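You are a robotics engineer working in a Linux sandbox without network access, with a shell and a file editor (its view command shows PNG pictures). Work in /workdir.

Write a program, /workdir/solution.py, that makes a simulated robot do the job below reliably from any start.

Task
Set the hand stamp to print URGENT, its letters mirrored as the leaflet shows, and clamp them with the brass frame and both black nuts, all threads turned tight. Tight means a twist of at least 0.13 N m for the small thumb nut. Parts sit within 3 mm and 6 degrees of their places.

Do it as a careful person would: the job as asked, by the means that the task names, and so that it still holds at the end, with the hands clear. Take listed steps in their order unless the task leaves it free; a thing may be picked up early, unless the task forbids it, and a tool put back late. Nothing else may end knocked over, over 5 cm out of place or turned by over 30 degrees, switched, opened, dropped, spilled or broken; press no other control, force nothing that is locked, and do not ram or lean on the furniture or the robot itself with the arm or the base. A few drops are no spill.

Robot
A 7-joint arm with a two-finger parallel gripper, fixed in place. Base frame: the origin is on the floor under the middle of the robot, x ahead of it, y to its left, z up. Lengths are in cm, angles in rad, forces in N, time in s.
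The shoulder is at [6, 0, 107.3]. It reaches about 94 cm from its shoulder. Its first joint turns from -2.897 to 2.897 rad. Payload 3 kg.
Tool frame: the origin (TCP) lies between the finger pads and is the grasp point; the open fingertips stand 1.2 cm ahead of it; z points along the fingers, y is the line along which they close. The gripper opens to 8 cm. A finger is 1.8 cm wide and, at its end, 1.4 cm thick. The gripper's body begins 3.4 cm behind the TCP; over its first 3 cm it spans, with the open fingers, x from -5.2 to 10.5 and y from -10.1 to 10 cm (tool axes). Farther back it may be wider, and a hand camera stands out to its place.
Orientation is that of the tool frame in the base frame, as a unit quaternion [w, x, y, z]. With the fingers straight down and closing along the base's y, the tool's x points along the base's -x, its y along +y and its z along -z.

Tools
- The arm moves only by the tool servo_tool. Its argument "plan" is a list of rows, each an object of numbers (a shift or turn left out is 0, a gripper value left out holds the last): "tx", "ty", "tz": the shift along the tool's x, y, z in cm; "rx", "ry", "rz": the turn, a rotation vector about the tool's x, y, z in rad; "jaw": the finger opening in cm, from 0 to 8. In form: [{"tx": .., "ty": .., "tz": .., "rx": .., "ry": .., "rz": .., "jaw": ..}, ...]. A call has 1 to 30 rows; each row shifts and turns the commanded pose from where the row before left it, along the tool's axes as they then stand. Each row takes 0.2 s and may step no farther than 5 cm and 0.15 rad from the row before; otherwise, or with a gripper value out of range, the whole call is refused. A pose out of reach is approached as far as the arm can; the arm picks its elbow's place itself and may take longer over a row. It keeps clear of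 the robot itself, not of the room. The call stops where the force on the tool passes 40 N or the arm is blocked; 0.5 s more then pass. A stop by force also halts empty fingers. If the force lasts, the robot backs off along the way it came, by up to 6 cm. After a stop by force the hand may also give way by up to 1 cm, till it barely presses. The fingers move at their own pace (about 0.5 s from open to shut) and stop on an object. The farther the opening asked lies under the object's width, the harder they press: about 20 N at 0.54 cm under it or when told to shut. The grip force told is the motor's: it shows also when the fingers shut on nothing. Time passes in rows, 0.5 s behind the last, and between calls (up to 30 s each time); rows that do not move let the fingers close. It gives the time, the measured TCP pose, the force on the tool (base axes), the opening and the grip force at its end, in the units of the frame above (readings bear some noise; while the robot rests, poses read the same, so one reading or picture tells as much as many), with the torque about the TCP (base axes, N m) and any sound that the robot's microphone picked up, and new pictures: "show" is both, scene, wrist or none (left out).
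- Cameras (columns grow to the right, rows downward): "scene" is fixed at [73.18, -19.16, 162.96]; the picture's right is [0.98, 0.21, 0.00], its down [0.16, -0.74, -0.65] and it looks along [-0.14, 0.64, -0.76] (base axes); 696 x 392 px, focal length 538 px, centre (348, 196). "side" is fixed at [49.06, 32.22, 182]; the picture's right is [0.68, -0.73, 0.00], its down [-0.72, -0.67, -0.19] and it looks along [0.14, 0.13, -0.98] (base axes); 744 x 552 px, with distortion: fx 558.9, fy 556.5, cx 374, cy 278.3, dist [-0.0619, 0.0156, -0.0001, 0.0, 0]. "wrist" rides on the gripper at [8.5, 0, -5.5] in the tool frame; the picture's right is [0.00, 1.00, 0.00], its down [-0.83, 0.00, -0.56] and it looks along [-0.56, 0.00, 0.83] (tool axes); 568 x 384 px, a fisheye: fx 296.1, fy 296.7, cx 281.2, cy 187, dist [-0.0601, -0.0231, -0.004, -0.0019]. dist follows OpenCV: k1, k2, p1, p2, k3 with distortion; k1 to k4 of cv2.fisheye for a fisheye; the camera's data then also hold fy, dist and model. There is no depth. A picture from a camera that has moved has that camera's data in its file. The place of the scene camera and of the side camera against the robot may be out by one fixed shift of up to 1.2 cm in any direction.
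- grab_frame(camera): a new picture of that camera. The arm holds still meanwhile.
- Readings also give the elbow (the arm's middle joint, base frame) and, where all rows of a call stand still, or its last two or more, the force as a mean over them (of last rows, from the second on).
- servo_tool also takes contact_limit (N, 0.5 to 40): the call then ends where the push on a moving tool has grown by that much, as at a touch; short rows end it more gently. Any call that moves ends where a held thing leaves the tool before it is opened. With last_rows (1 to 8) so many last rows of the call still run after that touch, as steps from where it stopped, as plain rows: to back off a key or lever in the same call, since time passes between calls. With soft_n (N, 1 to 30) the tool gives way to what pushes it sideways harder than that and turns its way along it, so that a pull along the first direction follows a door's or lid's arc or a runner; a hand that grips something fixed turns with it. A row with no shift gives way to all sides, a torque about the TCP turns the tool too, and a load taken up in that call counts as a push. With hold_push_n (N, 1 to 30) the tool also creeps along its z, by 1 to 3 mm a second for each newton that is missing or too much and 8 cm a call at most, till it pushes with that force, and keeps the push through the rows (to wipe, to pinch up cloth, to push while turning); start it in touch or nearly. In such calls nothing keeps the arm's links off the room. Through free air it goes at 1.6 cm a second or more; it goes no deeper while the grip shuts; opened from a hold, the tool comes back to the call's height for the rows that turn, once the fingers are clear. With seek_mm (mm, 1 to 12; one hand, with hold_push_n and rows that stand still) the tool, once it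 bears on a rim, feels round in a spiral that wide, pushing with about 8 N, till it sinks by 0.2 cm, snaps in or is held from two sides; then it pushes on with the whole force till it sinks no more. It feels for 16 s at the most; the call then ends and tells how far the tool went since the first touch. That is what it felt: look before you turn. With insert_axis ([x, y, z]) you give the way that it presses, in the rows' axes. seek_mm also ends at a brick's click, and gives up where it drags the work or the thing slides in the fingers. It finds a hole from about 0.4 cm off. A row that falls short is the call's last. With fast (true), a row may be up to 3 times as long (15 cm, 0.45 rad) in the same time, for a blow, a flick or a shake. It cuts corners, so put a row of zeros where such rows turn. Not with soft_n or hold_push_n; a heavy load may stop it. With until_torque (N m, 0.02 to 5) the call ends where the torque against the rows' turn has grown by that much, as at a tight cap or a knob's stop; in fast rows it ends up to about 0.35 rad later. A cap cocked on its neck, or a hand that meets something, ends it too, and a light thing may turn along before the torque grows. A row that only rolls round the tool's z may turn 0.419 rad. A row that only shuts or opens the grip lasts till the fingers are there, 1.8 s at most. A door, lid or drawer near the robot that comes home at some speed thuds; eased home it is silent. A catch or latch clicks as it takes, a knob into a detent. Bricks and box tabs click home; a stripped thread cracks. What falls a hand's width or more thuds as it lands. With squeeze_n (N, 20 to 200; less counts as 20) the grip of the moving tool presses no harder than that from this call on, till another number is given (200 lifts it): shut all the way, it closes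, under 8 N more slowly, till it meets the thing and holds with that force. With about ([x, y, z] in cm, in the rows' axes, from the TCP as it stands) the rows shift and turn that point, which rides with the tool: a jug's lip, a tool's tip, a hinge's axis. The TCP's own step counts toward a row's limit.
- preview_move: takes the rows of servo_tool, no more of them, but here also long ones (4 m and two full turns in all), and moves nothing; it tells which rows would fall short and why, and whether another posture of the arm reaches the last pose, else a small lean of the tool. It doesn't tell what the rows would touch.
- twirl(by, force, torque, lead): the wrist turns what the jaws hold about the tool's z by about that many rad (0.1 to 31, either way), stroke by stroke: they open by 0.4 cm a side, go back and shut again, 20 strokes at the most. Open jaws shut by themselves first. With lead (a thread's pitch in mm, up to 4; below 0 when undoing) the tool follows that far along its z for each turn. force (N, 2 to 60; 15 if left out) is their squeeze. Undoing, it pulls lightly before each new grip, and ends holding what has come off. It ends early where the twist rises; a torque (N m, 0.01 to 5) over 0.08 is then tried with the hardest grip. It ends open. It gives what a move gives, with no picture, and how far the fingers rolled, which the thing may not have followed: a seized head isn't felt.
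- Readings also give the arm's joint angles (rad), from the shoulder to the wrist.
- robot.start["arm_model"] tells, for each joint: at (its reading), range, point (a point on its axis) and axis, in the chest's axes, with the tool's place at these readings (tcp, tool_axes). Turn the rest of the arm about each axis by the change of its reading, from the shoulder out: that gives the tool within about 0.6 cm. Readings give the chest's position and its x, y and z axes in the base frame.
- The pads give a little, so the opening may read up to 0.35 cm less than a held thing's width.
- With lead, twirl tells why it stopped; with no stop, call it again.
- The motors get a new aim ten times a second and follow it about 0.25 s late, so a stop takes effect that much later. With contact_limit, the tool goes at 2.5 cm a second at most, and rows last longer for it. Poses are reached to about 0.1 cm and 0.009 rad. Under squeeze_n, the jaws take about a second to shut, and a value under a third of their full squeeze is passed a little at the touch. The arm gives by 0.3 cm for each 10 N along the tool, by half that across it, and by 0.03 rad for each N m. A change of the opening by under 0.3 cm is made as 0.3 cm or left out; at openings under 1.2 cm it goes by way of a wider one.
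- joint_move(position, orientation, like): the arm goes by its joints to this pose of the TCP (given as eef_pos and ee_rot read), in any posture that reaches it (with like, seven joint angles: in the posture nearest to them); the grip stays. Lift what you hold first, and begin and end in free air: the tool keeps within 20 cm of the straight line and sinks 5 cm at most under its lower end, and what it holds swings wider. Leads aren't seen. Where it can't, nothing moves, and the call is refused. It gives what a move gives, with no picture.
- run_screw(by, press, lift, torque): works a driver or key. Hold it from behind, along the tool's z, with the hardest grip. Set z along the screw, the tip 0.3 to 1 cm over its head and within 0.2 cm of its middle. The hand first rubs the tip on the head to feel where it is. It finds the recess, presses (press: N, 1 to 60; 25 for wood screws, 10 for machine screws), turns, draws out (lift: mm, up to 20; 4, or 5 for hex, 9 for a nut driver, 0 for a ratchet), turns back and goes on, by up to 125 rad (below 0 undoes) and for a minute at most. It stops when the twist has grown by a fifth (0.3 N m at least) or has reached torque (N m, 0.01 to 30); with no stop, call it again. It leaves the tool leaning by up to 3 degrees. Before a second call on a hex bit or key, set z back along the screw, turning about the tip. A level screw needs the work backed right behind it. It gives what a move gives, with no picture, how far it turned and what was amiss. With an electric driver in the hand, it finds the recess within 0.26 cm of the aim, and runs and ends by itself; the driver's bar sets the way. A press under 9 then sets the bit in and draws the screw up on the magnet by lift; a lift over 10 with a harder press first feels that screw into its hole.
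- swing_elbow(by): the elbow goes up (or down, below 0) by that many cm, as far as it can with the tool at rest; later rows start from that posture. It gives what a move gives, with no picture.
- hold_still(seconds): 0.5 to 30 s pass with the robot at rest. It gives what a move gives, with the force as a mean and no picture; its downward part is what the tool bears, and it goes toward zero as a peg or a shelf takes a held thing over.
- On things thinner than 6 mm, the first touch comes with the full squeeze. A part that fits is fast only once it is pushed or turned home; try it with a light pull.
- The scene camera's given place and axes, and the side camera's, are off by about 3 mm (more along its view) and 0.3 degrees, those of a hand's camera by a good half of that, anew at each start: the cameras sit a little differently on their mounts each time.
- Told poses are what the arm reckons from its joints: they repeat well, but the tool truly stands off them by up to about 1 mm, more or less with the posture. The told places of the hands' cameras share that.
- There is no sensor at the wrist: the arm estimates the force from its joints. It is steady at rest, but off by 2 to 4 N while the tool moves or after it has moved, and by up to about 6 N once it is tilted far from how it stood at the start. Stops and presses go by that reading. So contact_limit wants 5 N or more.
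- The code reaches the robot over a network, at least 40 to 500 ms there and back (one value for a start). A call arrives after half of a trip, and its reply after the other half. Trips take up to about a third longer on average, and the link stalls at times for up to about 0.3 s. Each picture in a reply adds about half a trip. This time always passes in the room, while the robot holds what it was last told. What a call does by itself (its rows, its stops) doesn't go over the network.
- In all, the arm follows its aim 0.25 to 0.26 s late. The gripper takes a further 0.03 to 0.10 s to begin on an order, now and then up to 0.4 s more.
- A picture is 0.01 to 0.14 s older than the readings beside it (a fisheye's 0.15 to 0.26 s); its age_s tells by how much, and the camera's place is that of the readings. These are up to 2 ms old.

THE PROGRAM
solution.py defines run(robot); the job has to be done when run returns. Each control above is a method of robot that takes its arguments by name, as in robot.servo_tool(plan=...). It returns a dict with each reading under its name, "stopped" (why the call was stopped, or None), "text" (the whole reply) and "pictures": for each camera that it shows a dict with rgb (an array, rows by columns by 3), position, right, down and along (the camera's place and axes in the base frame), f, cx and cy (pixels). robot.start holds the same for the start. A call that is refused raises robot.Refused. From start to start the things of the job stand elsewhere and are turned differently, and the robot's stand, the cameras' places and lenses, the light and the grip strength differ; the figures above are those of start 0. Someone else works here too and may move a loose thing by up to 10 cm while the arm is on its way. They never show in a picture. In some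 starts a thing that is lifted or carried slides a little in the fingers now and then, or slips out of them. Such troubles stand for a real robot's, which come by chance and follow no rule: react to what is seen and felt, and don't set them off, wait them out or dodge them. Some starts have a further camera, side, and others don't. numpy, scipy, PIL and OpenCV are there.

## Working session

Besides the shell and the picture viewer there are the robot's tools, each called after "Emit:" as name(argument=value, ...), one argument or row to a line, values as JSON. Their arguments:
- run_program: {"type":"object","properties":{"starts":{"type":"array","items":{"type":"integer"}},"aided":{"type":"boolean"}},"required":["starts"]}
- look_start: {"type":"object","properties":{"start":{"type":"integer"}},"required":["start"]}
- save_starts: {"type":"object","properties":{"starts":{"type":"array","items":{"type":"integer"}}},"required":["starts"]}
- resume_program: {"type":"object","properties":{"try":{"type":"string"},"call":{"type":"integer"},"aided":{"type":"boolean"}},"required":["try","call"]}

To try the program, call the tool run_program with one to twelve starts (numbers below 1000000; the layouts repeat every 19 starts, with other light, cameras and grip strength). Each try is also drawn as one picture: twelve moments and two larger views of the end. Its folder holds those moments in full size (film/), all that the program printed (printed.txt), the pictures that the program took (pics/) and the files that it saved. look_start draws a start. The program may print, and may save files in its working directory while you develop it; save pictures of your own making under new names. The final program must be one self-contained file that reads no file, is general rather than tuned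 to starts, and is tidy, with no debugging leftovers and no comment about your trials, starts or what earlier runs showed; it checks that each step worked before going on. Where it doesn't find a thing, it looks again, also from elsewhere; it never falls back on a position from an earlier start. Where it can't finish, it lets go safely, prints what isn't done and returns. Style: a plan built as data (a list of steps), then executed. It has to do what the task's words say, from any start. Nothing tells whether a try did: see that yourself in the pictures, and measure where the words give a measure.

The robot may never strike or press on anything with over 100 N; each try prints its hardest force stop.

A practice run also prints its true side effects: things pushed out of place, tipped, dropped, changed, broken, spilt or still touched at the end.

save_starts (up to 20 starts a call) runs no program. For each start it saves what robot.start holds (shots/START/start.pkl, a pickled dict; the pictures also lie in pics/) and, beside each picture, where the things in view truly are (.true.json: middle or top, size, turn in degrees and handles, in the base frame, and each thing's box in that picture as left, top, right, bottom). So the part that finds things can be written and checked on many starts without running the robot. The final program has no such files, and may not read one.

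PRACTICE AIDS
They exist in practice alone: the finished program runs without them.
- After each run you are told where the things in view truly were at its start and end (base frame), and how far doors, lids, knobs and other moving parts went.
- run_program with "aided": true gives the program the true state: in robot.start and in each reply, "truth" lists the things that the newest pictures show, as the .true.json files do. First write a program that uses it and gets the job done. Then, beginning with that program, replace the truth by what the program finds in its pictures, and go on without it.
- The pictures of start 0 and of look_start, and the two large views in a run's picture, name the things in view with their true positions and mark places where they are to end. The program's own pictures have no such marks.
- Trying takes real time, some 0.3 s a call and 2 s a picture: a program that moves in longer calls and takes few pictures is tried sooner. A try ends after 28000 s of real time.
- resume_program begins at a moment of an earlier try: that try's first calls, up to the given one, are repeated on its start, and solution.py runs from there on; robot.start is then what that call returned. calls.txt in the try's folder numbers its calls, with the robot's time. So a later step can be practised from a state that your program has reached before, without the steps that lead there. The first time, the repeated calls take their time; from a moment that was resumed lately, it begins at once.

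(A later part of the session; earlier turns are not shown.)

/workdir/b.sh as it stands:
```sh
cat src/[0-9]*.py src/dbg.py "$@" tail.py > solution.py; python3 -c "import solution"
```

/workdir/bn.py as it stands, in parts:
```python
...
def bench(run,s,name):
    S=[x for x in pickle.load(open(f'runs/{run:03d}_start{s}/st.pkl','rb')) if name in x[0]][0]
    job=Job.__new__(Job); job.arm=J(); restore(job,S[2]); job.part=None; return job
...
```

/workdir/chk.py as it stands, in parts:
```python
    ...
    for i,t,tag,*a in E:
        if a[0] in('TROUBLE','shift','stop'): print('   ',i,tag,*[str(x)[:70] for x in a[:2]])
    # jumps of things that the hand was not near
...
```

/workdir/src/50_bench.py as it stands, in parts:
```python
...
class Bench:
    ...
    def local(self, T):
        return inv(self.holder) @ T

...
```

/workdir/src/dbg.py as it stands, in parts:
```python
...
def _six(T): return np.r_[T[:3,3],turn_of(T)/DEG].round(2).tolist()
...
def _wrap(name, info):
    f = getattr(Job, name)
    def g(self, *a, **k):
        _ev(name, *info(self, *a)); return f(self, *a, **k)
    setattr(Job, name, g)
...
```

View /workdir/v/a.png

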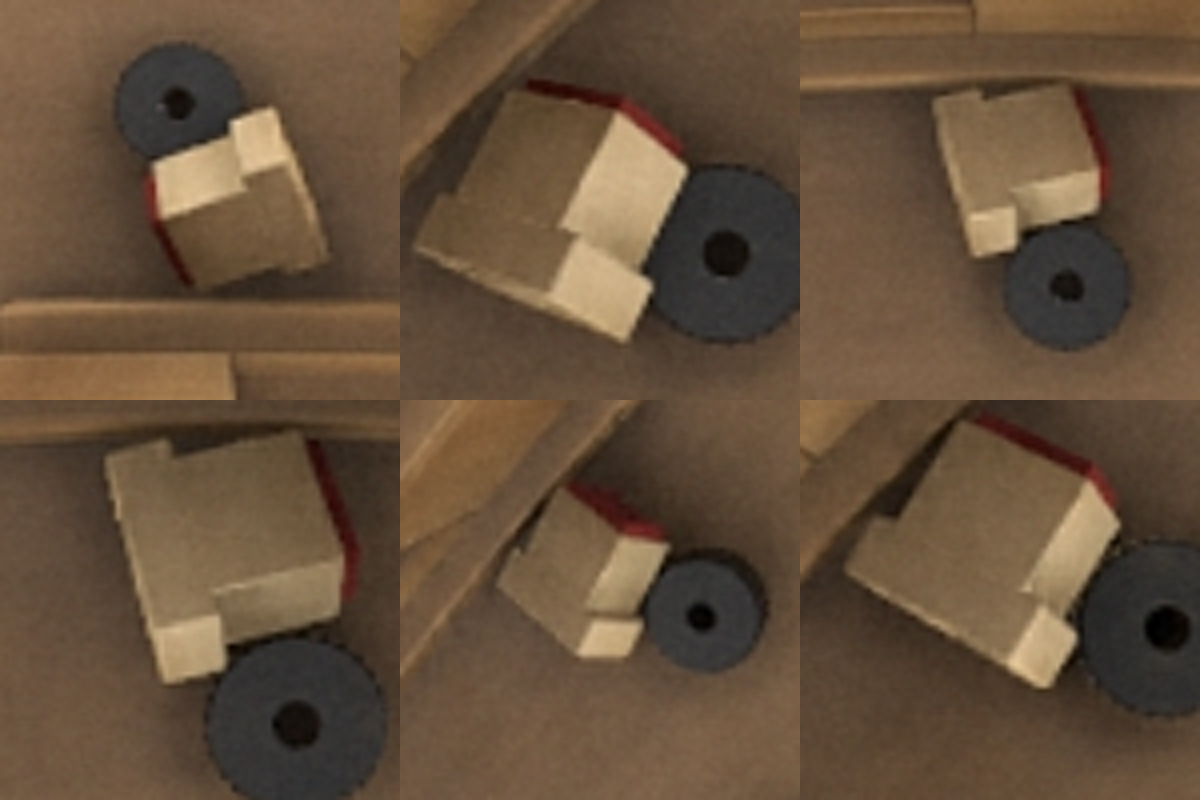

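```bash
cd /workdir && cat >> src/dbg.py <<'EOF'
_wrap('drag', lambda s, p: (p.kind.name, _six(s.bench.local(p.pose))))
EOF
sed -i "s/if a\[0\] in('TROUBLE','shift','stop')/if a[0] in('TROUBLE','drag') or a[0]=='stop' and 'left the' not in a[1]/" chk.py && sh b.sh
```

```text
(no output)
```

Emit:
run_program(
  starts=[210,211,212,213,214,215,216,217,218,219,220,221],
  aided=true,
)

```text
start 210: the program ran to its end; ended at 876 s after 385 calls; force stops 0; side effects: none; picture: runs/065_start210/film.png
truly, at the start (base frame, cm): letter u block middle [32.4, 51.9, 75.2], turned 103.0 degrees; letter r block middle [54.9, 23.4, 75.2], turned 63.0 degrees; letter g block middle [69.1, 30.1, 75.2], turned -14.0 degrees; letter e block middle [50.2, 28.5, 75.2], turned -24.0 degrees; letter n block middle [48.4, 24.4, 75.2], turned -145.0 degrees; letter t block middle [31.0, 44.8, 75.2], turned -143.0 degrees; brass frame middle [59.6, 29.5, 75.6], turned -34.0 degrees; small thumb nut middle [46.7, 36.7, 74.5], turned -86.0 degrees; small thumb nut middle [41.9, 27.6, 74.5], turned 112.0 degrees; letter f block middle [33.8, 41.9, 75.2], turned -39.0 degrees; letter c block middle [43.2, 43.1, 75.2], turned -49.0 degrees; stamp holder middle [58.7, 46.7, 79.5], turned -45.0 degrees; frame rest middle [59.6, 29.5, 74.7], turned -34.0 degrees; red tape gun middle [26.5, 66.7, 76.9], turned 55.0 degrees; stamp leaflet middle [70.4, 57.4, 87.3], turned -39.0 degrees
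truly, at the end (base frame, cm): letter u block middle [61.9, 43.5, 82.6], turned -45.0 degrees; letter r block middle [60.6, 44.7, 82.6], turned -45.0 degrees; letter g block middle [59.4, 46.0, 82.6], turned -45.0 degrees; letter e block middle [58.2, 47.3, 82.6], turned -45.0 degrees; letter n block middle [56.9, 48.5, 82.6], turned 135.0 degrees; letter t block middle [55.7, 49.8, 82.6], turned -45.0 degrees; brass frame middle [58.8, 46.6, 82.4], turned -46.0 degrees; small thumb nut middle [53.1, 52.3, 83.1], turned -113.0 degrees; small thumb nut middle [64.3, 40.9, 83.1], turned 81.0 degrees; stamp holder middle [58.7, 46.6, 79.5], turned -45.0 degrees; stamp leaflet middle [70.4, 57.4, 87.3], turned -39.0 degrees; frame rest middle [59.6, 29.5, 74.7], turned -34.0 degrees; letter c block middle [43.2, 43.1, 75.2], turned -49.0 degrees; letter f block middle [33.8, 41.9, 75.2], turned -39.0 degrees; sender label middle [81.7, 24.0, 80.5], turned 45.0 degrees; green seal middle [85.3, 19.6, 80.6], turned -45.0 degrees
truly, parts that move: white carton right bottom flap turns from 90 (shut) to 0 (open) degrees: -0 at the start, -0 to -0 on the way, -0 at the end; white carton right wall turns from 90 (shut) to 0 (open) degrees: 2 at the start, 2 to 2 on the way, 2 at the end
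The nut stands still in the hardest grip and bears 0.26 N m.
The nut stands still in the hardest grip and bears 0.23 N m.
The stamp is set to URGENT and clamped.
t 875.7 calls 357 cpu 14

start 211: the program ran to its end; ended at 793 s after 405 calls; force stops 0; side effects: none; picture: runs/065_start211/film.png
truly, at the start (base frame, cm): letter u block middle [9.8, 49.6, 75.2], turned -52.0 degrees; letter r block middle [23.7, 36.6, 75.2], turned -73.0 degrees; letter g block middle [36.5, 50.0, 75.2], turned 35.0 degrees; letter e block middle [20.7, 46.1, 75.2], turned -178.0 degrees; letter n block middle [18.5, 61.9, 75.2], turned -126.0 degrees; letter t block middle [35.8, 34.1, 75.2], turned -145.0 degrees; brass frame middle [38.6, 41.3, 75.6], turned 7.0 degrees; small thumb nut middle [25.4, 52.5, 74.5], turned 33.0 degrees; small thumb nut middle [51.9, 55.9, 74.5], turned 137.0 degrees; red tape gun middle [-3.4, 50.9, 76.9], turned 100.0 degrees; white carton right wall middle [-26.0, 49.5, 74.4], turned to 2.0 degrees (shut 90.0, open 0.0); white carton right bottom flap middle [-26.0, 41.0, 74.4], turned to -0.0 degrees (shut 90.0, open 0.0); white carton back wall middle [-29.5, 49.5, 75.1], turned to 178.0 degrees (shut 90.0, open 0.0); white carton right top flap middle [-26.0, 58.0, 74.4], turned to -0.0 degrees (shut 90.0, open 0.0); white carton back bottom flap middle [-29.5, 40.6, 75.1], turned to 0.0 degrees (shut 90.0, open 0.0); white carton back top flap middle [-29.5, 58.4, 75.1], turned to 0.0 degrees (shut 90.0, open 0.0)
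truly, at the end (base frame, cm): letter u block middle [37.8, 59.6, 82.6], turned 0.0 degrees; letter r block middle [36.1, 59.6, 82.6], turned 0.0 degrees; letter g block middle [34.3, 59.6, 82.6], turned 0.0 degrees; letter e block middle [32.5, 59.6, 82.6], turned 0.0 degrees; letter n block middle [30.8, 59.6, 82.6], turned 180.0 degrees; letter t block middle [29.0, 59.6, 82.6], turned 0.0 degrees; brass frame middle [33.6, 59.6, 82.4], turned 0.0 degrees; small thumb nut middle [25.5, 59.5, 83.1], turned 12.0 degrees; small thumb nut middle [41.5, 59.5, 83.1], turned 101.0 degrees; stamp holder middle [33.5, 59.5, 79.5], turned 0.0 degrees; stamp leaflet middle [32.8, 80.8, 87.3], turned -8.0 degrees; letter c block middle [25.1, 46.0, 75.2], turned -4.0 degrees; frame rest middle [38.6, 41.3, 74.7], turned 7.0 degrees; letter f block middle [19.3, 38.5, 75.2], turned 6.0 degrees; red tape gun middle [-3.4, 50.9, 76.9], turned 100.0 degrees; sender label middle [65.8, 59.7, 80.5], turned 90.0 degrees
truly, parts that move: white carton right wall turns from 90 (shut) to 0 (open) degrees: 2 at the start, 2 to 2 on the way, 2 at the end; white carton right bottom flap turns from 90 (shut) to 0 (open) degrees: -0 at the start, -0 to -0 on the way, -0 at the end; white carton back wall turns from 90 (shut) to 0 (open) degrees: 178 at the start, 178 to 178 on the way, 178 at the end; white carton right top flap turns from 90 (shut) to 0 (open) degrees: -0 at the start, -0 to -0 on the way, -0 at the end; white carton back bottom flap turns from 90 (shut) to 0 (open) degrees: 0 at the start, 0 to 0 on the way, 0 at the end; white carton back top flap turns from 90 (shut) to 0 (open) degrees: 0 at the start, 0 to 0 on the way, 0 at the end
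The nut stands still in the hardest grip and bears 0.28 N m.
The nut stands still in the hardest grip and bears 0.31 N m.
The stamp is set to URGENT and clamped.
t 793.0 calls 371 cpu 18

start 212: the program ran to its end; ended at 842 s after 400 calls; force stops 0; side effects: none; picture: runs/065_start212/film.png
truly, at the start (base frame, cm): letter u block middle [41.9, 26.9, 75.2], turned -97.0 degrees; letter r block middle [48.6, 46.9, 75.2], turned -99.0 degrees; letter g block middle [80.9, 29.7, 75.2], turned 158.0 degrees; letter e block middle [54.9, 33.2, 75.2], turned 152.0 degrees; letter n block middle [51.1, 52.4, 75.2], turned 58.0 degrees; letter t block middle [31.9, 36.2, 75.2], turned 139.0 degrees; brass frame middle [64.2, 19.1, 75.6], turned -74.0 degrees; small thumb nut middle [45.9, 34.1, 74.5], turned 104.0 degrees; small thumb nut middle [56.6, 13.8, 74.5], turned 113.0 degrees; letter f block middle [40.9, 34.8, 75.2], turned -39.0 degrees; letter c block middle [50.3, 36.0, 75.2], turned -49.0 degrees; stamp holder middle [65.8, 39.6, 79.5], turned -45.0 degrees
truly, at the end (base frame, cm): letter u block middle [68.9, 36.5, 82.6], turned -45.0 degrees; letter r block middle [67.6, 37.8, 82.6], turned -46.0 degrees; letter g block middle [66.3, 39.1, 82.6], turned -45.0 degrees; letter e block middle [65.1, 40.3, 82.6], turned -45.0 degrees; letter n block middle [63.9, 41.6, 82.6], turned 135.0 degrees; letter t block middle [62.6, 42.9, 82.6], turned -45.0 degrees; brass frame middle [65.8, 39.6, 82.4], turned -45.0 degrees; small thumb nut middle [60.1, 45.3, 83.1], turned 97.0 degrees; small thumb nut middle [71.4, 34.0, 83.1], turned 86.0 degrees; stamp holder middle [65.7, 39.7, 79.5], turned -45.0 degrees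; letter c block middle [50.3, 36.0, 75.2], turned -49.0 degrees; frame rest middle [64.2, 19.1, 74.7], turned -74.0 degrees; stamp leaflet middle [80.0, 62.7, 87.3], turned -42.0 degrees; letter f block middle [40.9, 34.8, 75.2], turned -39.0 degrees; sender label middle [88.7, 16.9, 80.5], turned 45.0 degrees; green seal middle [92.4, 12.5, 80.6], turned -45.0 degrees
truly, parts that move: white carton right wall turns from 90 (shut) to 0 (open) degrees: 2 at the start, 2 to 2 on the way, 2 at the end; white carton right top flap turns from 90 (shut) to 0 (open) degrees: -0 at the start, -0 to -0 on the way, -0 at the end; white carton right bottom flap turns from 90 (shut) to 0 (open) degrees: -0 at the start, -0 to -0 on the way, -0 at the end
The nut stands still in the hardest grip and bears 0.20 N m.
The nut stands still in the hardest grip and bears 0.16 N m.
The stamp is set to URGENT and clamped.
t 841.5 calls 369 cpu 14

start 213: the program ran to its end; ended at 1060 s after 453 calls; force stops 0; side effects: none; picture: runs/065_start213/film.png
truly, at the start (base frame, cm): letter u block middle [44.3, 59.7, 75.2], turned 130.0 degrees; letter r block middle [56.8, 49.9, 75.2], turned -55.0 degrees; letter g block middle [37.0, 60.2, 75.2], turned 153.0 degrees; letter e block middle [48.9, 42.1, 75.2], turned -60.0 degrees; letter n block middle [45.4, 34.8, 75.2], turned 31.0 degrees; letter t block middle [44.8, 44.9, 75.2], turned -155.0 degrees; brass frame middle [61.7, 37.8, 75.6], turned -62.0 degrees; small thumb nut middle [59.2, 26.0, 74.5], turned 142.0 degrees; small thumb nut middle [66.3, 24.5, 74.5], turned -70.0 degrees; letter f block middle [40.9, 48.9, 75.2], turned -39.0 degrees
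truly, at the end (base frame, cm): letter u block middle [68.9, 50.5, 82.6], turned -45.0 degrees; letter r block middle [67.7, 51.8, 82.6], turned -45.0 degrees; letter g block middle [66.4, 53.1, 82.6], turned -45.0 degrees; letter e block middle [65.2, 54.3, 82.6], turned -45.0 degrees; letter n block middle [64.0, 55.5, 82.6], turned 135.0 degrees; letter t block middle [62.7, 56.8, 82.6], turned -45.0 degrees; brass frame middle [65.8, 53.6, 82.4], turned -45.0 degrees; small thumb nut middle [60.2, 59.4, 83.1], turned 102.0 degrees; small thumb nut middle [71.4, 48.0, 83.1], turned -70.0 degrees; stamp holder middle [65.8, 53.7, 79.5], turned -45.0 degrees; letter c block middle [50.3, 50.1, 75.2], turned -49.0 degrees; frame rest middle [61.7, 37.8, 74.7], turned -62.0 degrees; letter f block middle [40.9, 48.9, 75.2], turned -39.0 degrees; stamp leaflet middle [74.8, 74.3, 87.3], turned -46.0 degrees; red tape gun middle [33.6, 73.7, 76.9], turned 55.0 degrees; sender label middle [88.7, 31.0, 80.5], turned 45.0 degrees
truly, parts that move: white carton right wall turns from 90 (shut) to 0 (open) degrees: 2 at the start, 2 to 2 on the way, 2 at the end; white carton right bottom flap turns from 90 (shut) to 0 (open) degrees: -0 at the start, -0 to -0 on the way, -0 at the end
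The nut stands still in the hardest grip and bears 0.46 N m.
The nut stands still in the hardest grip and bears 0.33 N m.
The stamp is set to URGENT and clamped.
t 1060.1 calls 426 cpu 13

start 214: the program ran to its end; ended at 883 s after 402 calls; force stops 0; side effects: none; picture: runs/065_start214/film.png
truly, at the start (base frame, cm): letter u block middle [64.7, 15.0, 75.2], turned -73.0 degrees; letter r block middle [46.4, 50.4, 75.2], turned 132.0 degrees; letter g block middle [50.2, 24.7, 75.2], turned 88.0 degrees; letter e block middle [33.4, 43.4, 75.2], turned -163.0 degrees; letter n block middle [54.9, 20.3, 75.2], turned -50.0 degrees; letter t block middle [55.6, 37.2, 75.2], turned -57.0 degrees; brass frame middle [64.7, 25.2, 75.6], turned -46.0 degrees; small thumb nut middle [50.1, 36.5, 74.5], turned -84.0 degrees; small thumb nut middle [53.3, 32.0, 74.5], turned 54.0 degrees
truly, at the end (base frame, cm): letter u block middle [65.4, 40.0, 82.6], turned -45.0 degrees; letter r block middle [64.1, 41.2, 82.6], turned -45.0 degrees; letter g block middle [62.9, 42.5, 82.6], turned -45.0 degrees; letter e block middle [61.7, 43.7, 82.6], turned -45.0 degrees; letter n block middle [60.4, 45.0, 82.6], turned -45.0 degrees; letter t block middle [59.2, 46.2, 82.6], turned -45.0 degrees; brass frame middle [62.3, 43.0, 82.4], turned -45.0 degrees; small thumb nut middle [56.6, 48.8, 83.1], turned -97.0 degrees; small thumb nut middle [67.9, 37.4, 83.1], turned 9.0 degrees; stamp holder middle [62.2, 43.1, 79.5], turned -45.0 degrees; letter c block middle [46.7, 39.5, 75.2], turned -49.0 degrees; frame rest middle [64.7, 25.2, 74.7], turned -46.0 degrees; stamp leaflet middle [76.5, 63.4, 87.3], turned -54.0 degrees; letter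 f block middle [37.3, 38.3, 75.2], turned -39.0 degrees; sender label middle [85.2, 20.4, 80.5], turned 45.0 degrees; green seal middle [88.8, 16.0, 80.6], turned -45.0 degrees
truly, parts that move: white carton right wall turns from 90 (shut) to 0 (open) degrees: 2 at the start, 2 to 2 on the way, 2 at the end; white carton right bottom flap turns from 90 (shut) to 0 (open) degrees: -0 at the start, -0 to -0 on the way, -0 at the end
The nut stands still in the hardest grip and bears 0.35 N m.
The nut stands still in the hardest grip and bears 0.37 N m.
The stamp is set to URGENT and clamped.
t 883.1 calls 374 cpu 11

start 215: the program ran to its end; ended at 791 s after 393 calls; force stops 0; side effects: none; picture: runs/065_start215/film.png
truly, at the start (base frame, cm): letter u block middle [35.2, 44.3, 75.2], turned 77.0 degrees; letter r block middle [52.0, 30.7, 75.2], turned 19.0 degrees; letter g block middle [59.6, 23.8, 75.2], turned -33.0 degrees; letter e block middle [39.6, 55.9, 75.2], turned 66.0 degrees; letter n block middle [64.6, 29.2, 75.2], turned 82.0 degrees; letter t block middle [42.4, 36.1, 75.2], turned 147.0 degrees; brass frame middle [53.5, 41.4, 75.6], turned -32.0 degrees; small thumb nut middle [47.1, 62.2, 74.5], turned 77.0 degrees; small thumb nut middle [38.3, 39.2, 74.5], turned 30.0 degrees; letter f block middle [33.8, 48.9, 75.2], turned -39.0 degrees; letter c block middle [43.2, 50.1, 75.2], turned -49.0 degrees; stamp holder middle [58.7, 53.7, 79.5], turned -45.0 degrees; frame rest middle [53.5, 41.4, 74.7], turned -32.0 degrees; red tape gun middle [26.5, 73.7, 76.9], turned 55.0 degrees
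truly, at the end (base frame, cm): letter u block middle [61.8, 50.6, 82.6], turned -45.0 degrees; letter r block middle [60.5, 51.9, 82.6], turned -45.0 degrees; letter g block middle [59.2, 53.2, 82.6], turned -45.0 degrees; letter e block middle [58.0, 54.4, 82.6], turned -45.0 degrees; letter n block middle [56.8, 55.7, 82.6], turned 135.0 degrees; letter t block middle [55.5, 57.0, 82.6], turned -45.0 degrees; brass frame middle [58.7, 53.8, 82.4], turned -46.0 degrees; small thumb nut middle [53.1, 59.4, 83.1], turned 51.0 degrees; small thumb nut middle [64.3, 48.1, 83.1], turned -13.0 degrees; stamp holder middle [58.7, 53.7, 79.5], turned -45.0 degrees; frame rest middle [53.5, 41.4, 74.7], turned -32.0 degrees; letter c block middle [43.2, 50.1, 75.2], turned -49.0 degrees; stamp leaflet middle [70.8, 73.8, 87.3], turned -54.0 degrees; letter f block middle [33.8, 48.9, 75.2], turned -39.0 degrees; sender label middle [81.7, 31.0, 80.5], turned 45.0 degrees; green seal middle [85.3, 26.6, 80.6], turned -45.0 degrees
The nut stands still in the hardest grip and bears 0.28 N m.
The nut stands still in the hardest grip and bears 0.45 N m.
The stamp is set to URGENT and clamped.
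t 791.4 calls 365 cpu 13

start 216: the program ran to its end; ended at 955 s after 436 calls; force stops 0; side effects: none; picture: runs/065_start216/film.png
truly, at the start (base frame, cm): letter u block middle [38.3, 65.0, 75.2], turned 174.0 degrees; letter r block middle [43.3, 28.4, 75.2], turned 103.0 degrees; letter g block middle [34.4, 43.2, 75.2], turned -109.0 degrees; letter e block middle [50.6, 18.9, 75.2], turned -112.0 degrees; letter n block middle [48.4, 47.7, 75.2], turned -81.0 degrees; letter t block middle [34.7, 33.1, 75.2], turned 111.0 degrees; brass frame middle [54.4, 35.4, 75.6], turned -23.0 degrees; small thumb nut middle [26.9, 55.7, 74.5], turned 163.0 degrees; small thumb nut middle [53.9, 24.2, 74.5], turned 8.0 degrees; frame rest middle [54.4, 35.4, 74.7], turned -23.0 degrees; letter c block middle [39.7, 46.6, 75.2], turned -49.0 degrees; letter f block middle [30.3, 45.4, 75.2], turned -39.0 degrees; stamp holder middle [55.2, 50.2, 79.5], turned -45.0 degrees; postcard middle [69.3, 11.3, 75.4], turned -45.0 degrees
truly, at the end (base frame, cm): letter u block middle [58.1, 47.2, 82.6], turned -45.0 degrees; letter r block middle [56.9, 48.4, 82.6], turned -45.0 degrees; letter g block middle [55.6, 49.7, 82.6], turned -45.0 degrees; letter e block middle [54.4, 50.9, 82.6], turned -45.0 degrees; letter n block middle [53.2, 52.2, 82.6], turned -45.0 degrees; letter t block middle [52.0, 53.5, 82.6], turned -45.0 degrees; brass frame middle [55.1, 50.3, 82.4], turned -45.0 degrees; small thumb nut middle [60.7, 44.6, 83.1], turned 107.0 degrees; small thumb nut middle [49.5, 55.9, 83.1], turned -18.0 degrees; stamp holder middle [55.1, 50.2, 79.5], turned -45.0 degrees; stamp leaflet middle [66.9, 65.4, 87.3],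 turned -35.0 degrees; frame rest middle [54.4, 35.4, 74.7], turned -23.0 degrees; letter c block middle [39.7, 46.6, 75.2], turned -49.0 degrees; letter f block middle [30.3, 45.4, 75.2], turned -39.0 degrees; sender label middle [78.1, 27.5, 80.5], turned 45.0 degrees; green seal middle [81.8, 23.1, 80.6], turned -45.0 degrees
truly, parts that move: white carton back top flap turns from 90 (shut) to 0 (open) degrees: 0 at the start, 0 to 0 on the way, 0 at the end; white carton right bottom flap turns from 90 (shut) to 0 (open) degrees: -0 at the start, -0 to -0 on the way, -0 at the end; white carton right wall turns from 90 (shut) to 0 (open) degrees: 2 at the start, 2 to 2 on the way, 2 at the end; white carton back bottom flap turns from 90 (shut) to 0 (open) degrees: 0 at the start, 0 to 0 on the way, 0 at the end; white carton back wall turns from 90 (shut) to 0 (open) degrees: 178 at the start, 178 to 178 on the way, 178 at the end
set the letter E: stopped in row 9: the held thing left the tool; the commanded pose is now the measured one
lay on the brass frame: stopped in row 7: the held thing left the tool; the commanded pose is now the measured one
The nut stands still in the hardest grip and bears 0.22 N m.
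The nut stands still in the hardest grip and bears 0.20 N m.
The stamp is set to URGENT and clamped.
t 954.8 calls 400 cpu 16

start 217: the program ran to its end; ended at 802 s after 404 calls; force stops 0; side effects: none; picture: runs/065_start217/film.png
truly, at the start (base frame, cm): letter u block middle [53.9, 43.7, 75.2], turned 175.0 degrees; letter r block middle [41.4, 59.4, 75.2], turned -66.0 degrees; letter g block middle [50.2, 53.3, 75.2], turned -66.0 degrees; letter e block middle [58.9, 22.6, 75.2], turned 7.0 degrees; letter n block middle [38.0, 35.0, 75.2], turned -168.0 degrees; letter t block middle [51.6, 38.3, 75.2], turned 130.0 degrees; brass frame middle [61.5, 31.6, 75.6], turned -24.0 degrees; small thumb nut middle [49.3, 41.4, 74.5], turned 27.0 degrees; small thumb nut middle [43.7, 38.3, 74.5], turned 129.0 degrees; letter f block middle [37.3, 45.4, 75.2], turned -39.0 degrees; letter c block middle [46.7, 46.6, 75.2], turned -49.0 degrees; red tape gun middle [30.1, 70.2, 76.9], turned 55.0 degrees
truly, at the end (base frame, cm): letter u block middle [65.3, 47.1, 82.6], turned -45.0 degrees; letter r block middle [64.1, 48.3, 82.6], turned -45.0 degrees; letter g block middle [62.8, 49.6, 82.6], turned -45.0 degrees; letter e block middle [61.6, 50.8, 82.6], turned -45.0 degrees; letter n block middle [60.4, 52.1, 82.6], turned 135.0 degrees; letter t block middle [59.1, 53.3, 82.6], turned -45.0 degrees; brass frame middle [62.2, 50.2, 82.4], turned -45.0 degrees; small thumb nut middle [56.6, 55.9, 83.1], turned -7.0 degrees; small thumb nut middle [67.8, 44.5, 83.1], turned 94.0 degrees; stamp holder middle [62.2, 50.2, 79.5], turned -45.0 degrees; stamp leaflet middle [72.0, 64.5, 87.3], turned -39.0 degrees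; letter c block middle [46.7, 46.6, 75.2], turned -49.0 degrees; frame rest middle [61.5, 31.6, 74.7], turned -24.0 degrees; letter f block middle [37.3, 45.4, 75.2], turned -39.0 degrees; sender label middle [85.2, 27.5, 80.5], turned 45.0 degrees; green seal middle [88.8, 23.1, 80.6], turned -45.0 degrees
truly, parts that move: white carton right wall turns from 90 (shut) to 0 (open) degrees: 2 at the start, 2 to 2 on the way, 2 at the end
set the letter U: stopped in row 4: the held thing left the tool; the commanded pose is now the measured one
The nut stands still in the hardest grip and bears 0.28 N m.
The nut stands still in the hardest grip and bears 0.35 N m.
The stamp is set to URGENT and clamped.
t 802.4 calls 371 cpu 17

start 218: the program ran to its end; ended at 850 s after 367 calls; force stops 0; side effects: none; picture: runs/065_start218/film.png
truly, at the start (base frame, cm): letter u block middle [62.6, 40.9, 75.2], turned -56.0 degrees; letter r block middle [52.9, 26.4, 75.2], turned 55.0 degrees; letter g block middle [37.7, 35.6, 75.2], turned -57.0 degrees; letter e block middle [47.5, 35.7, 75.2], turned -74.0 degrees; letter n block middle [44.2, 30.9, 75.2], turned 170.0 degrees; letter t block middle [59.4, 18.7, 75.2], turned -145.0 degrees; brass frame middle [66.8, 28.4, 75.6], turned -40.0 degrees; small thumb nut middle [63.5, 22.9, 74.5], turned 78.0 degrees; small thumb nut middle [67.7, 19.2, 74.5], turned 34.0 degrees; letter f block middle [40.9, 41.9, 75.2], turned -39.0 degrees; red tape gun middle [33.6, 66.7, 76.9], turned 55.0 degrees; letter c block middle [50.3, 43.1, 75.2], turned -49.0 degrees
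truly, at the end (base frame, cm): letter u block middle [68.9, 43.5, 82.6], turned -45.0 degrees; letter r block middle [67.6, 44.7, 82.6], turned -45.0 degrees; letter g block middle [66.4, 46.0, 82.6], turned -45.0 degrees; letter e block middle [65.2, 47.2, 82.6], turned -45.0 degrees; letter n block middle [63.9, 48.5, 82.6], turned 135.0 degrees; letter t block middle [62.7, 49.7, 82.6], turned -45.0 degrees; brass frame middle [65.8, 46.5, 82.4], turned -45.0 degrees; small thumb nut middle [60.2, 52.3, 83.1], turned 45.0 degrees; small thumb nut middle [71.4, 41.0, 83.1], turned 43.0 degrees; stamp holder middle [65.8, 46.6, 79.5], turned -45.0 degrees; stamp leaflet middle [78.4, 59.0, 87.3], turned -52.0 degrees; letter c block middle [50.3, 43.1, 75.2], turned -49.0 degrees; frame rest middle [66.8, 28.4, 74.7], turned -40.0 degrees; letter f block middle [40.9, 41.9, 75.2], turned -39.0 degrees; sender label middle [88.7, 24.0, 80.5], turned 45.0 degrees; green seal middle [92.4, 19.6, 80.6], turned -45.0 degrees
truly, parts that move: white carton right bottom flap turns from 90 (shut) to 0 (open) degrees: -0 at the start, -0 to -0 on the way, -0 at the end
The nut stands still in the hardest grip and bears 0.22 N m.
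The nut stands still in the hardest grip and bears 0.30 N m.
The stamp is set to URGENT and clamped.
t 849.4 calls 339 cpu 14

start 219: the program ran to its end; ended at 1014 s after 593 calls; force stops 1, the hardest at 46 N; side effects: none; picture: runs/065_start219/film.png
truly, at the start (base frame, cm): letter u block middle [64.3, 51.6, 75.2], turned 1.0 degrees; letter r block middle [66.3, 30.4, 75.2], turned 49.0 degrees; letter g block middle [71.3, 41.7, 75.2], turned -172.0 degrees; letter e block middle [59.0, 39.8, 75.2], turned -99.0 degrees; letter n block middle [62.5, 35.6, 75.2], turned 172.0 degrees; letter t block middle [55.6, 34.5, 75.2], turned 115.0 degrees; brass frame middle [78.6, 25.0, 75.6], turned -72.0 degrees; small thumb nut middle [68.1, 36.6, 74.5], turned 134.0 degrees; small thumb nut middle [69.7, 17.6, 74.5], turned 29.0 degrees; letter f block middle [55.0, 41.9, 75.2], turned -39.0 degrees
truly, at the end (base frame, cm): letter u block middle [82.9, 43.7, 82.8], turned -45.0 degrees; letter r block middle [81.7, 45.0, 82.8], turned -45.0 degrees; letter g block middle [80.5, 46.2, 82.9], turned -45.0 degrees; letter e block middle [79.3, 47.4, 82.9], turned -45.0 degrees; letter n block middle [78.0, 48.7, 83.0], turned -45.0 degrees; letter t block middle [76.7, 49.9, 83.0], turned -45.0 degrees; brass frame middle [79.8, 46.8, 82.7], turned -45.0 degrees; small thumb nut middle [74.2, 52.5, 84.1], turned 92.0 degrees; small thumb nut middle [69.7, 41.3, 74.5], turned 30.0 degrees; stamp holder middle [79.7, 46.9, 79.8], turned -45.0 degrees; letter c block middle [64.4, 43.1, 75.2], turned -49.0 degrees; letter f block middle [55.0, 41.9, 75.2], turned -39.0 degrees; frame rest middle [78.6, 25.0, 74.7],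 turned -72.0 degrees; stamp leaflet middle [92.3, 63.7, 87.3], turned -56.0 degrees; red tape gun middle [47.7, 66.7, 76.9], turned 55.0 degrees; sender label middle [102.9, 24.0, 80.5], turned 45.0 degrees
truly, parts that move: white carton right bottom flap turns from 90 (shut) to 0 (open) degrees: -0 at the start, -0 to -0 on the way, -0 at the end
set the letter U: stopped in row 4: the held thing left the tool; the commanded pose is now the measured one
set on the left nut: stopped in row 4: the held thing left the tool; the commanded pose is now the measured one
set on the left nut: the nut slides down its stud, so it is upside down
set on the left nut: stopped in row 3: the force on the tool passed its limit at 46 N (the readings are from after the stop); the commanded pose is now the measured one
set on the left nut: the nut does not go into its place
set on the left nut: the nut does not go into its place
set on the left nut: the nut does not go into its place
Not done: set on the left nut, run the left nut down, tighten the left nut, set on the right nut, run the right nut down, tighten the right nut, make sure that both nuts are tight, inspect the stamp
t 1014.2 calls 547 cpu 20

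start 220: the program ran to its end; ended at 893 s after 416 calls; force stops 0; side effects: none; picture: runs/065_start220/film.png
truly, at the start (base frame, cm): letter u block middle [50.4, 16.3, 75.2], turned 124.0 degrees; letter r block middle [49.8, 41.1, 75.2], turned 80.0 degrees; letter g block middle [59.9, 2.3, 75.2], turned -99.0 degrees; letter e block middle [39.0, 41.4, 75.2], turned 108.0 degrees; letter n block middle [39.9, 18.0, 75.2], turned -120.0 degrees; letter t block middle [62.9, 5.5, 75.2], turned 95.0 degrees; brass frame middle [56.5, 21.3, 75.6], turned -59.0 degrees; small thumb nut middle [46.9, 18.3, 74.5], turned -58.0 degrees; small thumb nut middle [62.2, 26.5, 74.5], turned -47.0 degrees; letter f block middle [37.3, 31.3, 75.2], turned -39.0 degrees; letter c block middle [46.7, 32.5, 75.2], turned -49.0 degrees; red tape gun middle [30.1, 56.1, 76.9], turned 55.0 degrees; stamp holder middle [62.2, 36.1, 79.5], turned -45.0 degrees
truly, at the end (base frame, cm): letter u block middle [65.4, 32.9, 82.6], turned -45.0 degrees; letter r block middle [64.1, 34.1, 82.6], turned -45.0 degrees; letter g block middle [62.9, 35.4, 82.6], turned -45.0 degrees; letter e block middle [61.7, 36.6, 82.6], turned -45.0 degrees; letter n block middle [60.4, 37.9, 82.6], turned -45.0 degrees; letter t block middle [59.1, 39.1, 82.6], turned -45.0 degrees; brass frame middle [62.3, 36.0, 82.4], turned -46.0 degrees; small thumb nut middle [67.9, 30.4, 83.1], turned -93.0 degrees; small thumb nut middle [56.6, 41.7, 83.1], turned -96.0 degrees; stamp holder middle [62.2, 36.1, 79.5], turned -45.0 degrees; stamp leaflet middle [75.8, 49.6, 87.3], turned -59.0 degrees; letter c block middle [46.7, 32.5, 75.2], turned -49.0 degrees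; frame rest middle [56.5, 21.3, 74.7], turned -59.0 degrees; letter f block middle [37.3, 31.3, 75.2], turned -39.0 degrees; sender label middle [85.2, 13.4, 80.5], turned 45.0 degrees; red tape gun middle [30.1, 56.1, 76.9], turned 55.0 degrees
truly, parts that move: white carton right wall turns from 90 (shut) to 0 (open) degrees: 2 at the start, 2 to 2 on the way, 2 at the end
The nut stands still in the hardest grip and bears 0.21 N m.
The nut stands still in the hardest grip and bears 0.27 N m.
The stamp is set to URGENT and clamped.
t 892.5 calls 387 cpu 18

start 221: the program ran to its end; ended at 789 s after 400 calls; force stops 0; side effects: none; picture: runs/065_start221/film.png
truly, at the start (base frame, cm): letter u block middle [61.6, 31.4, 75.2], turned -162.0 degrees; letter r block middle [44.7, 33.4, 75.2], turned 27.0 degrees; letter g block middle [56.3, 34.2, 75.2], turned 151.0 degrees; letter e block middle [50.0, 41.2, 75.2], turned -14.0 degrees; letter n block middle [28.2, 45.9, 75.2], turned -122.0 degrees; letter t block middle [40.2, 31.5, 75.2], turned -32.0 degrees; brass frame middle [56.7, 25.5, 75.6], turned -45.0 degrees; small thumb nut middle [40.4, 38.7, 74.5], turned 101.0 degrees; small thumb nut middle [47.1, 58.5, 74.5], turned -119.0 degrees; frame rest middle [56.7, 25.5, 74.7], turned -45.0 degrees; postcard middle [72.8, 7.8, 75.4], turned -45.0 degrees; letter c block middle [43.2, 43.1, 75.2], turned -49.0 degrees; letter f block middle [33.8, 41.9, 75.2], turned -39.0 degrees; stamp holder middle [58.7, 46.7, 79.5], turned -45.0 degrees
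truly, at the end (base frame, cm): letter u block middle [61.8, 43.5, 82.6], turned -45.0 degrees; letter r block middle [60.6, 44.7, 82.6], turned -45.0 degrees; letter g block middle [59.3, 46.0, 82.6], turned -45.0 degrees; letter e block middle [58.1, 47.2, 82.6], turned -45.0 degrees; letter n block middle [56.9, 48.5, 82.6], turned -45.0 degrees; letter t block middle [55.6, 49.7, 82.6], turned -45.0 degrees; brass frame middle [58.8, 46.6, 82.4], turned -46.0 degrees; small thumb nut middle [64.3, 40.9, 83.1], turned 59.0 degrees; small thumb nut middle [53.1, 52.3, 83.1], turned -159.0 degrees; stamp holder middle [58.7, 46.6, 79.5], turned -45.0 degrees; letter c block middle [43.2, 43.1, 75.2], turned -49.0 degrees; stamp leaflet middle [74.2, 64.3, 87.3], turned -37.0 degrees; frame rest middle [56.7, 25.5, 74.7], turned -45.0 degrees; letter f block middle [33.8, 41.9, 75.2], turned -39.0 degrees; sender label middle [81.7, 24.0, 80.5], turned 45.0 degrees; green seal middle [85.3, 19.6, 80.6], turned -45.0 degrees
truly, parts that move: white carton right bottom flap turns from 90 (shut) to 0 (open) degrees: -0 at the start, -0 to -0 on the way, -0 at the end; white carton right wall turns from 90 (shut) to 0 (open) degrees: 2 at the start, 2 to 2 on the way, 2 at the end; white carton right top flap turns from 90 (shut) to 0 (open) degrees: -0 at the start, -0 to -0 on the way, -0 at the end
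The nut stands still in the hardest grip and bears 0.40 N m.
The nut stands still in the hardest grip and bears 0.35 N m.
The stamp is set to URGENT and clamped.
t 789.2 calls 370 cpu 13
```

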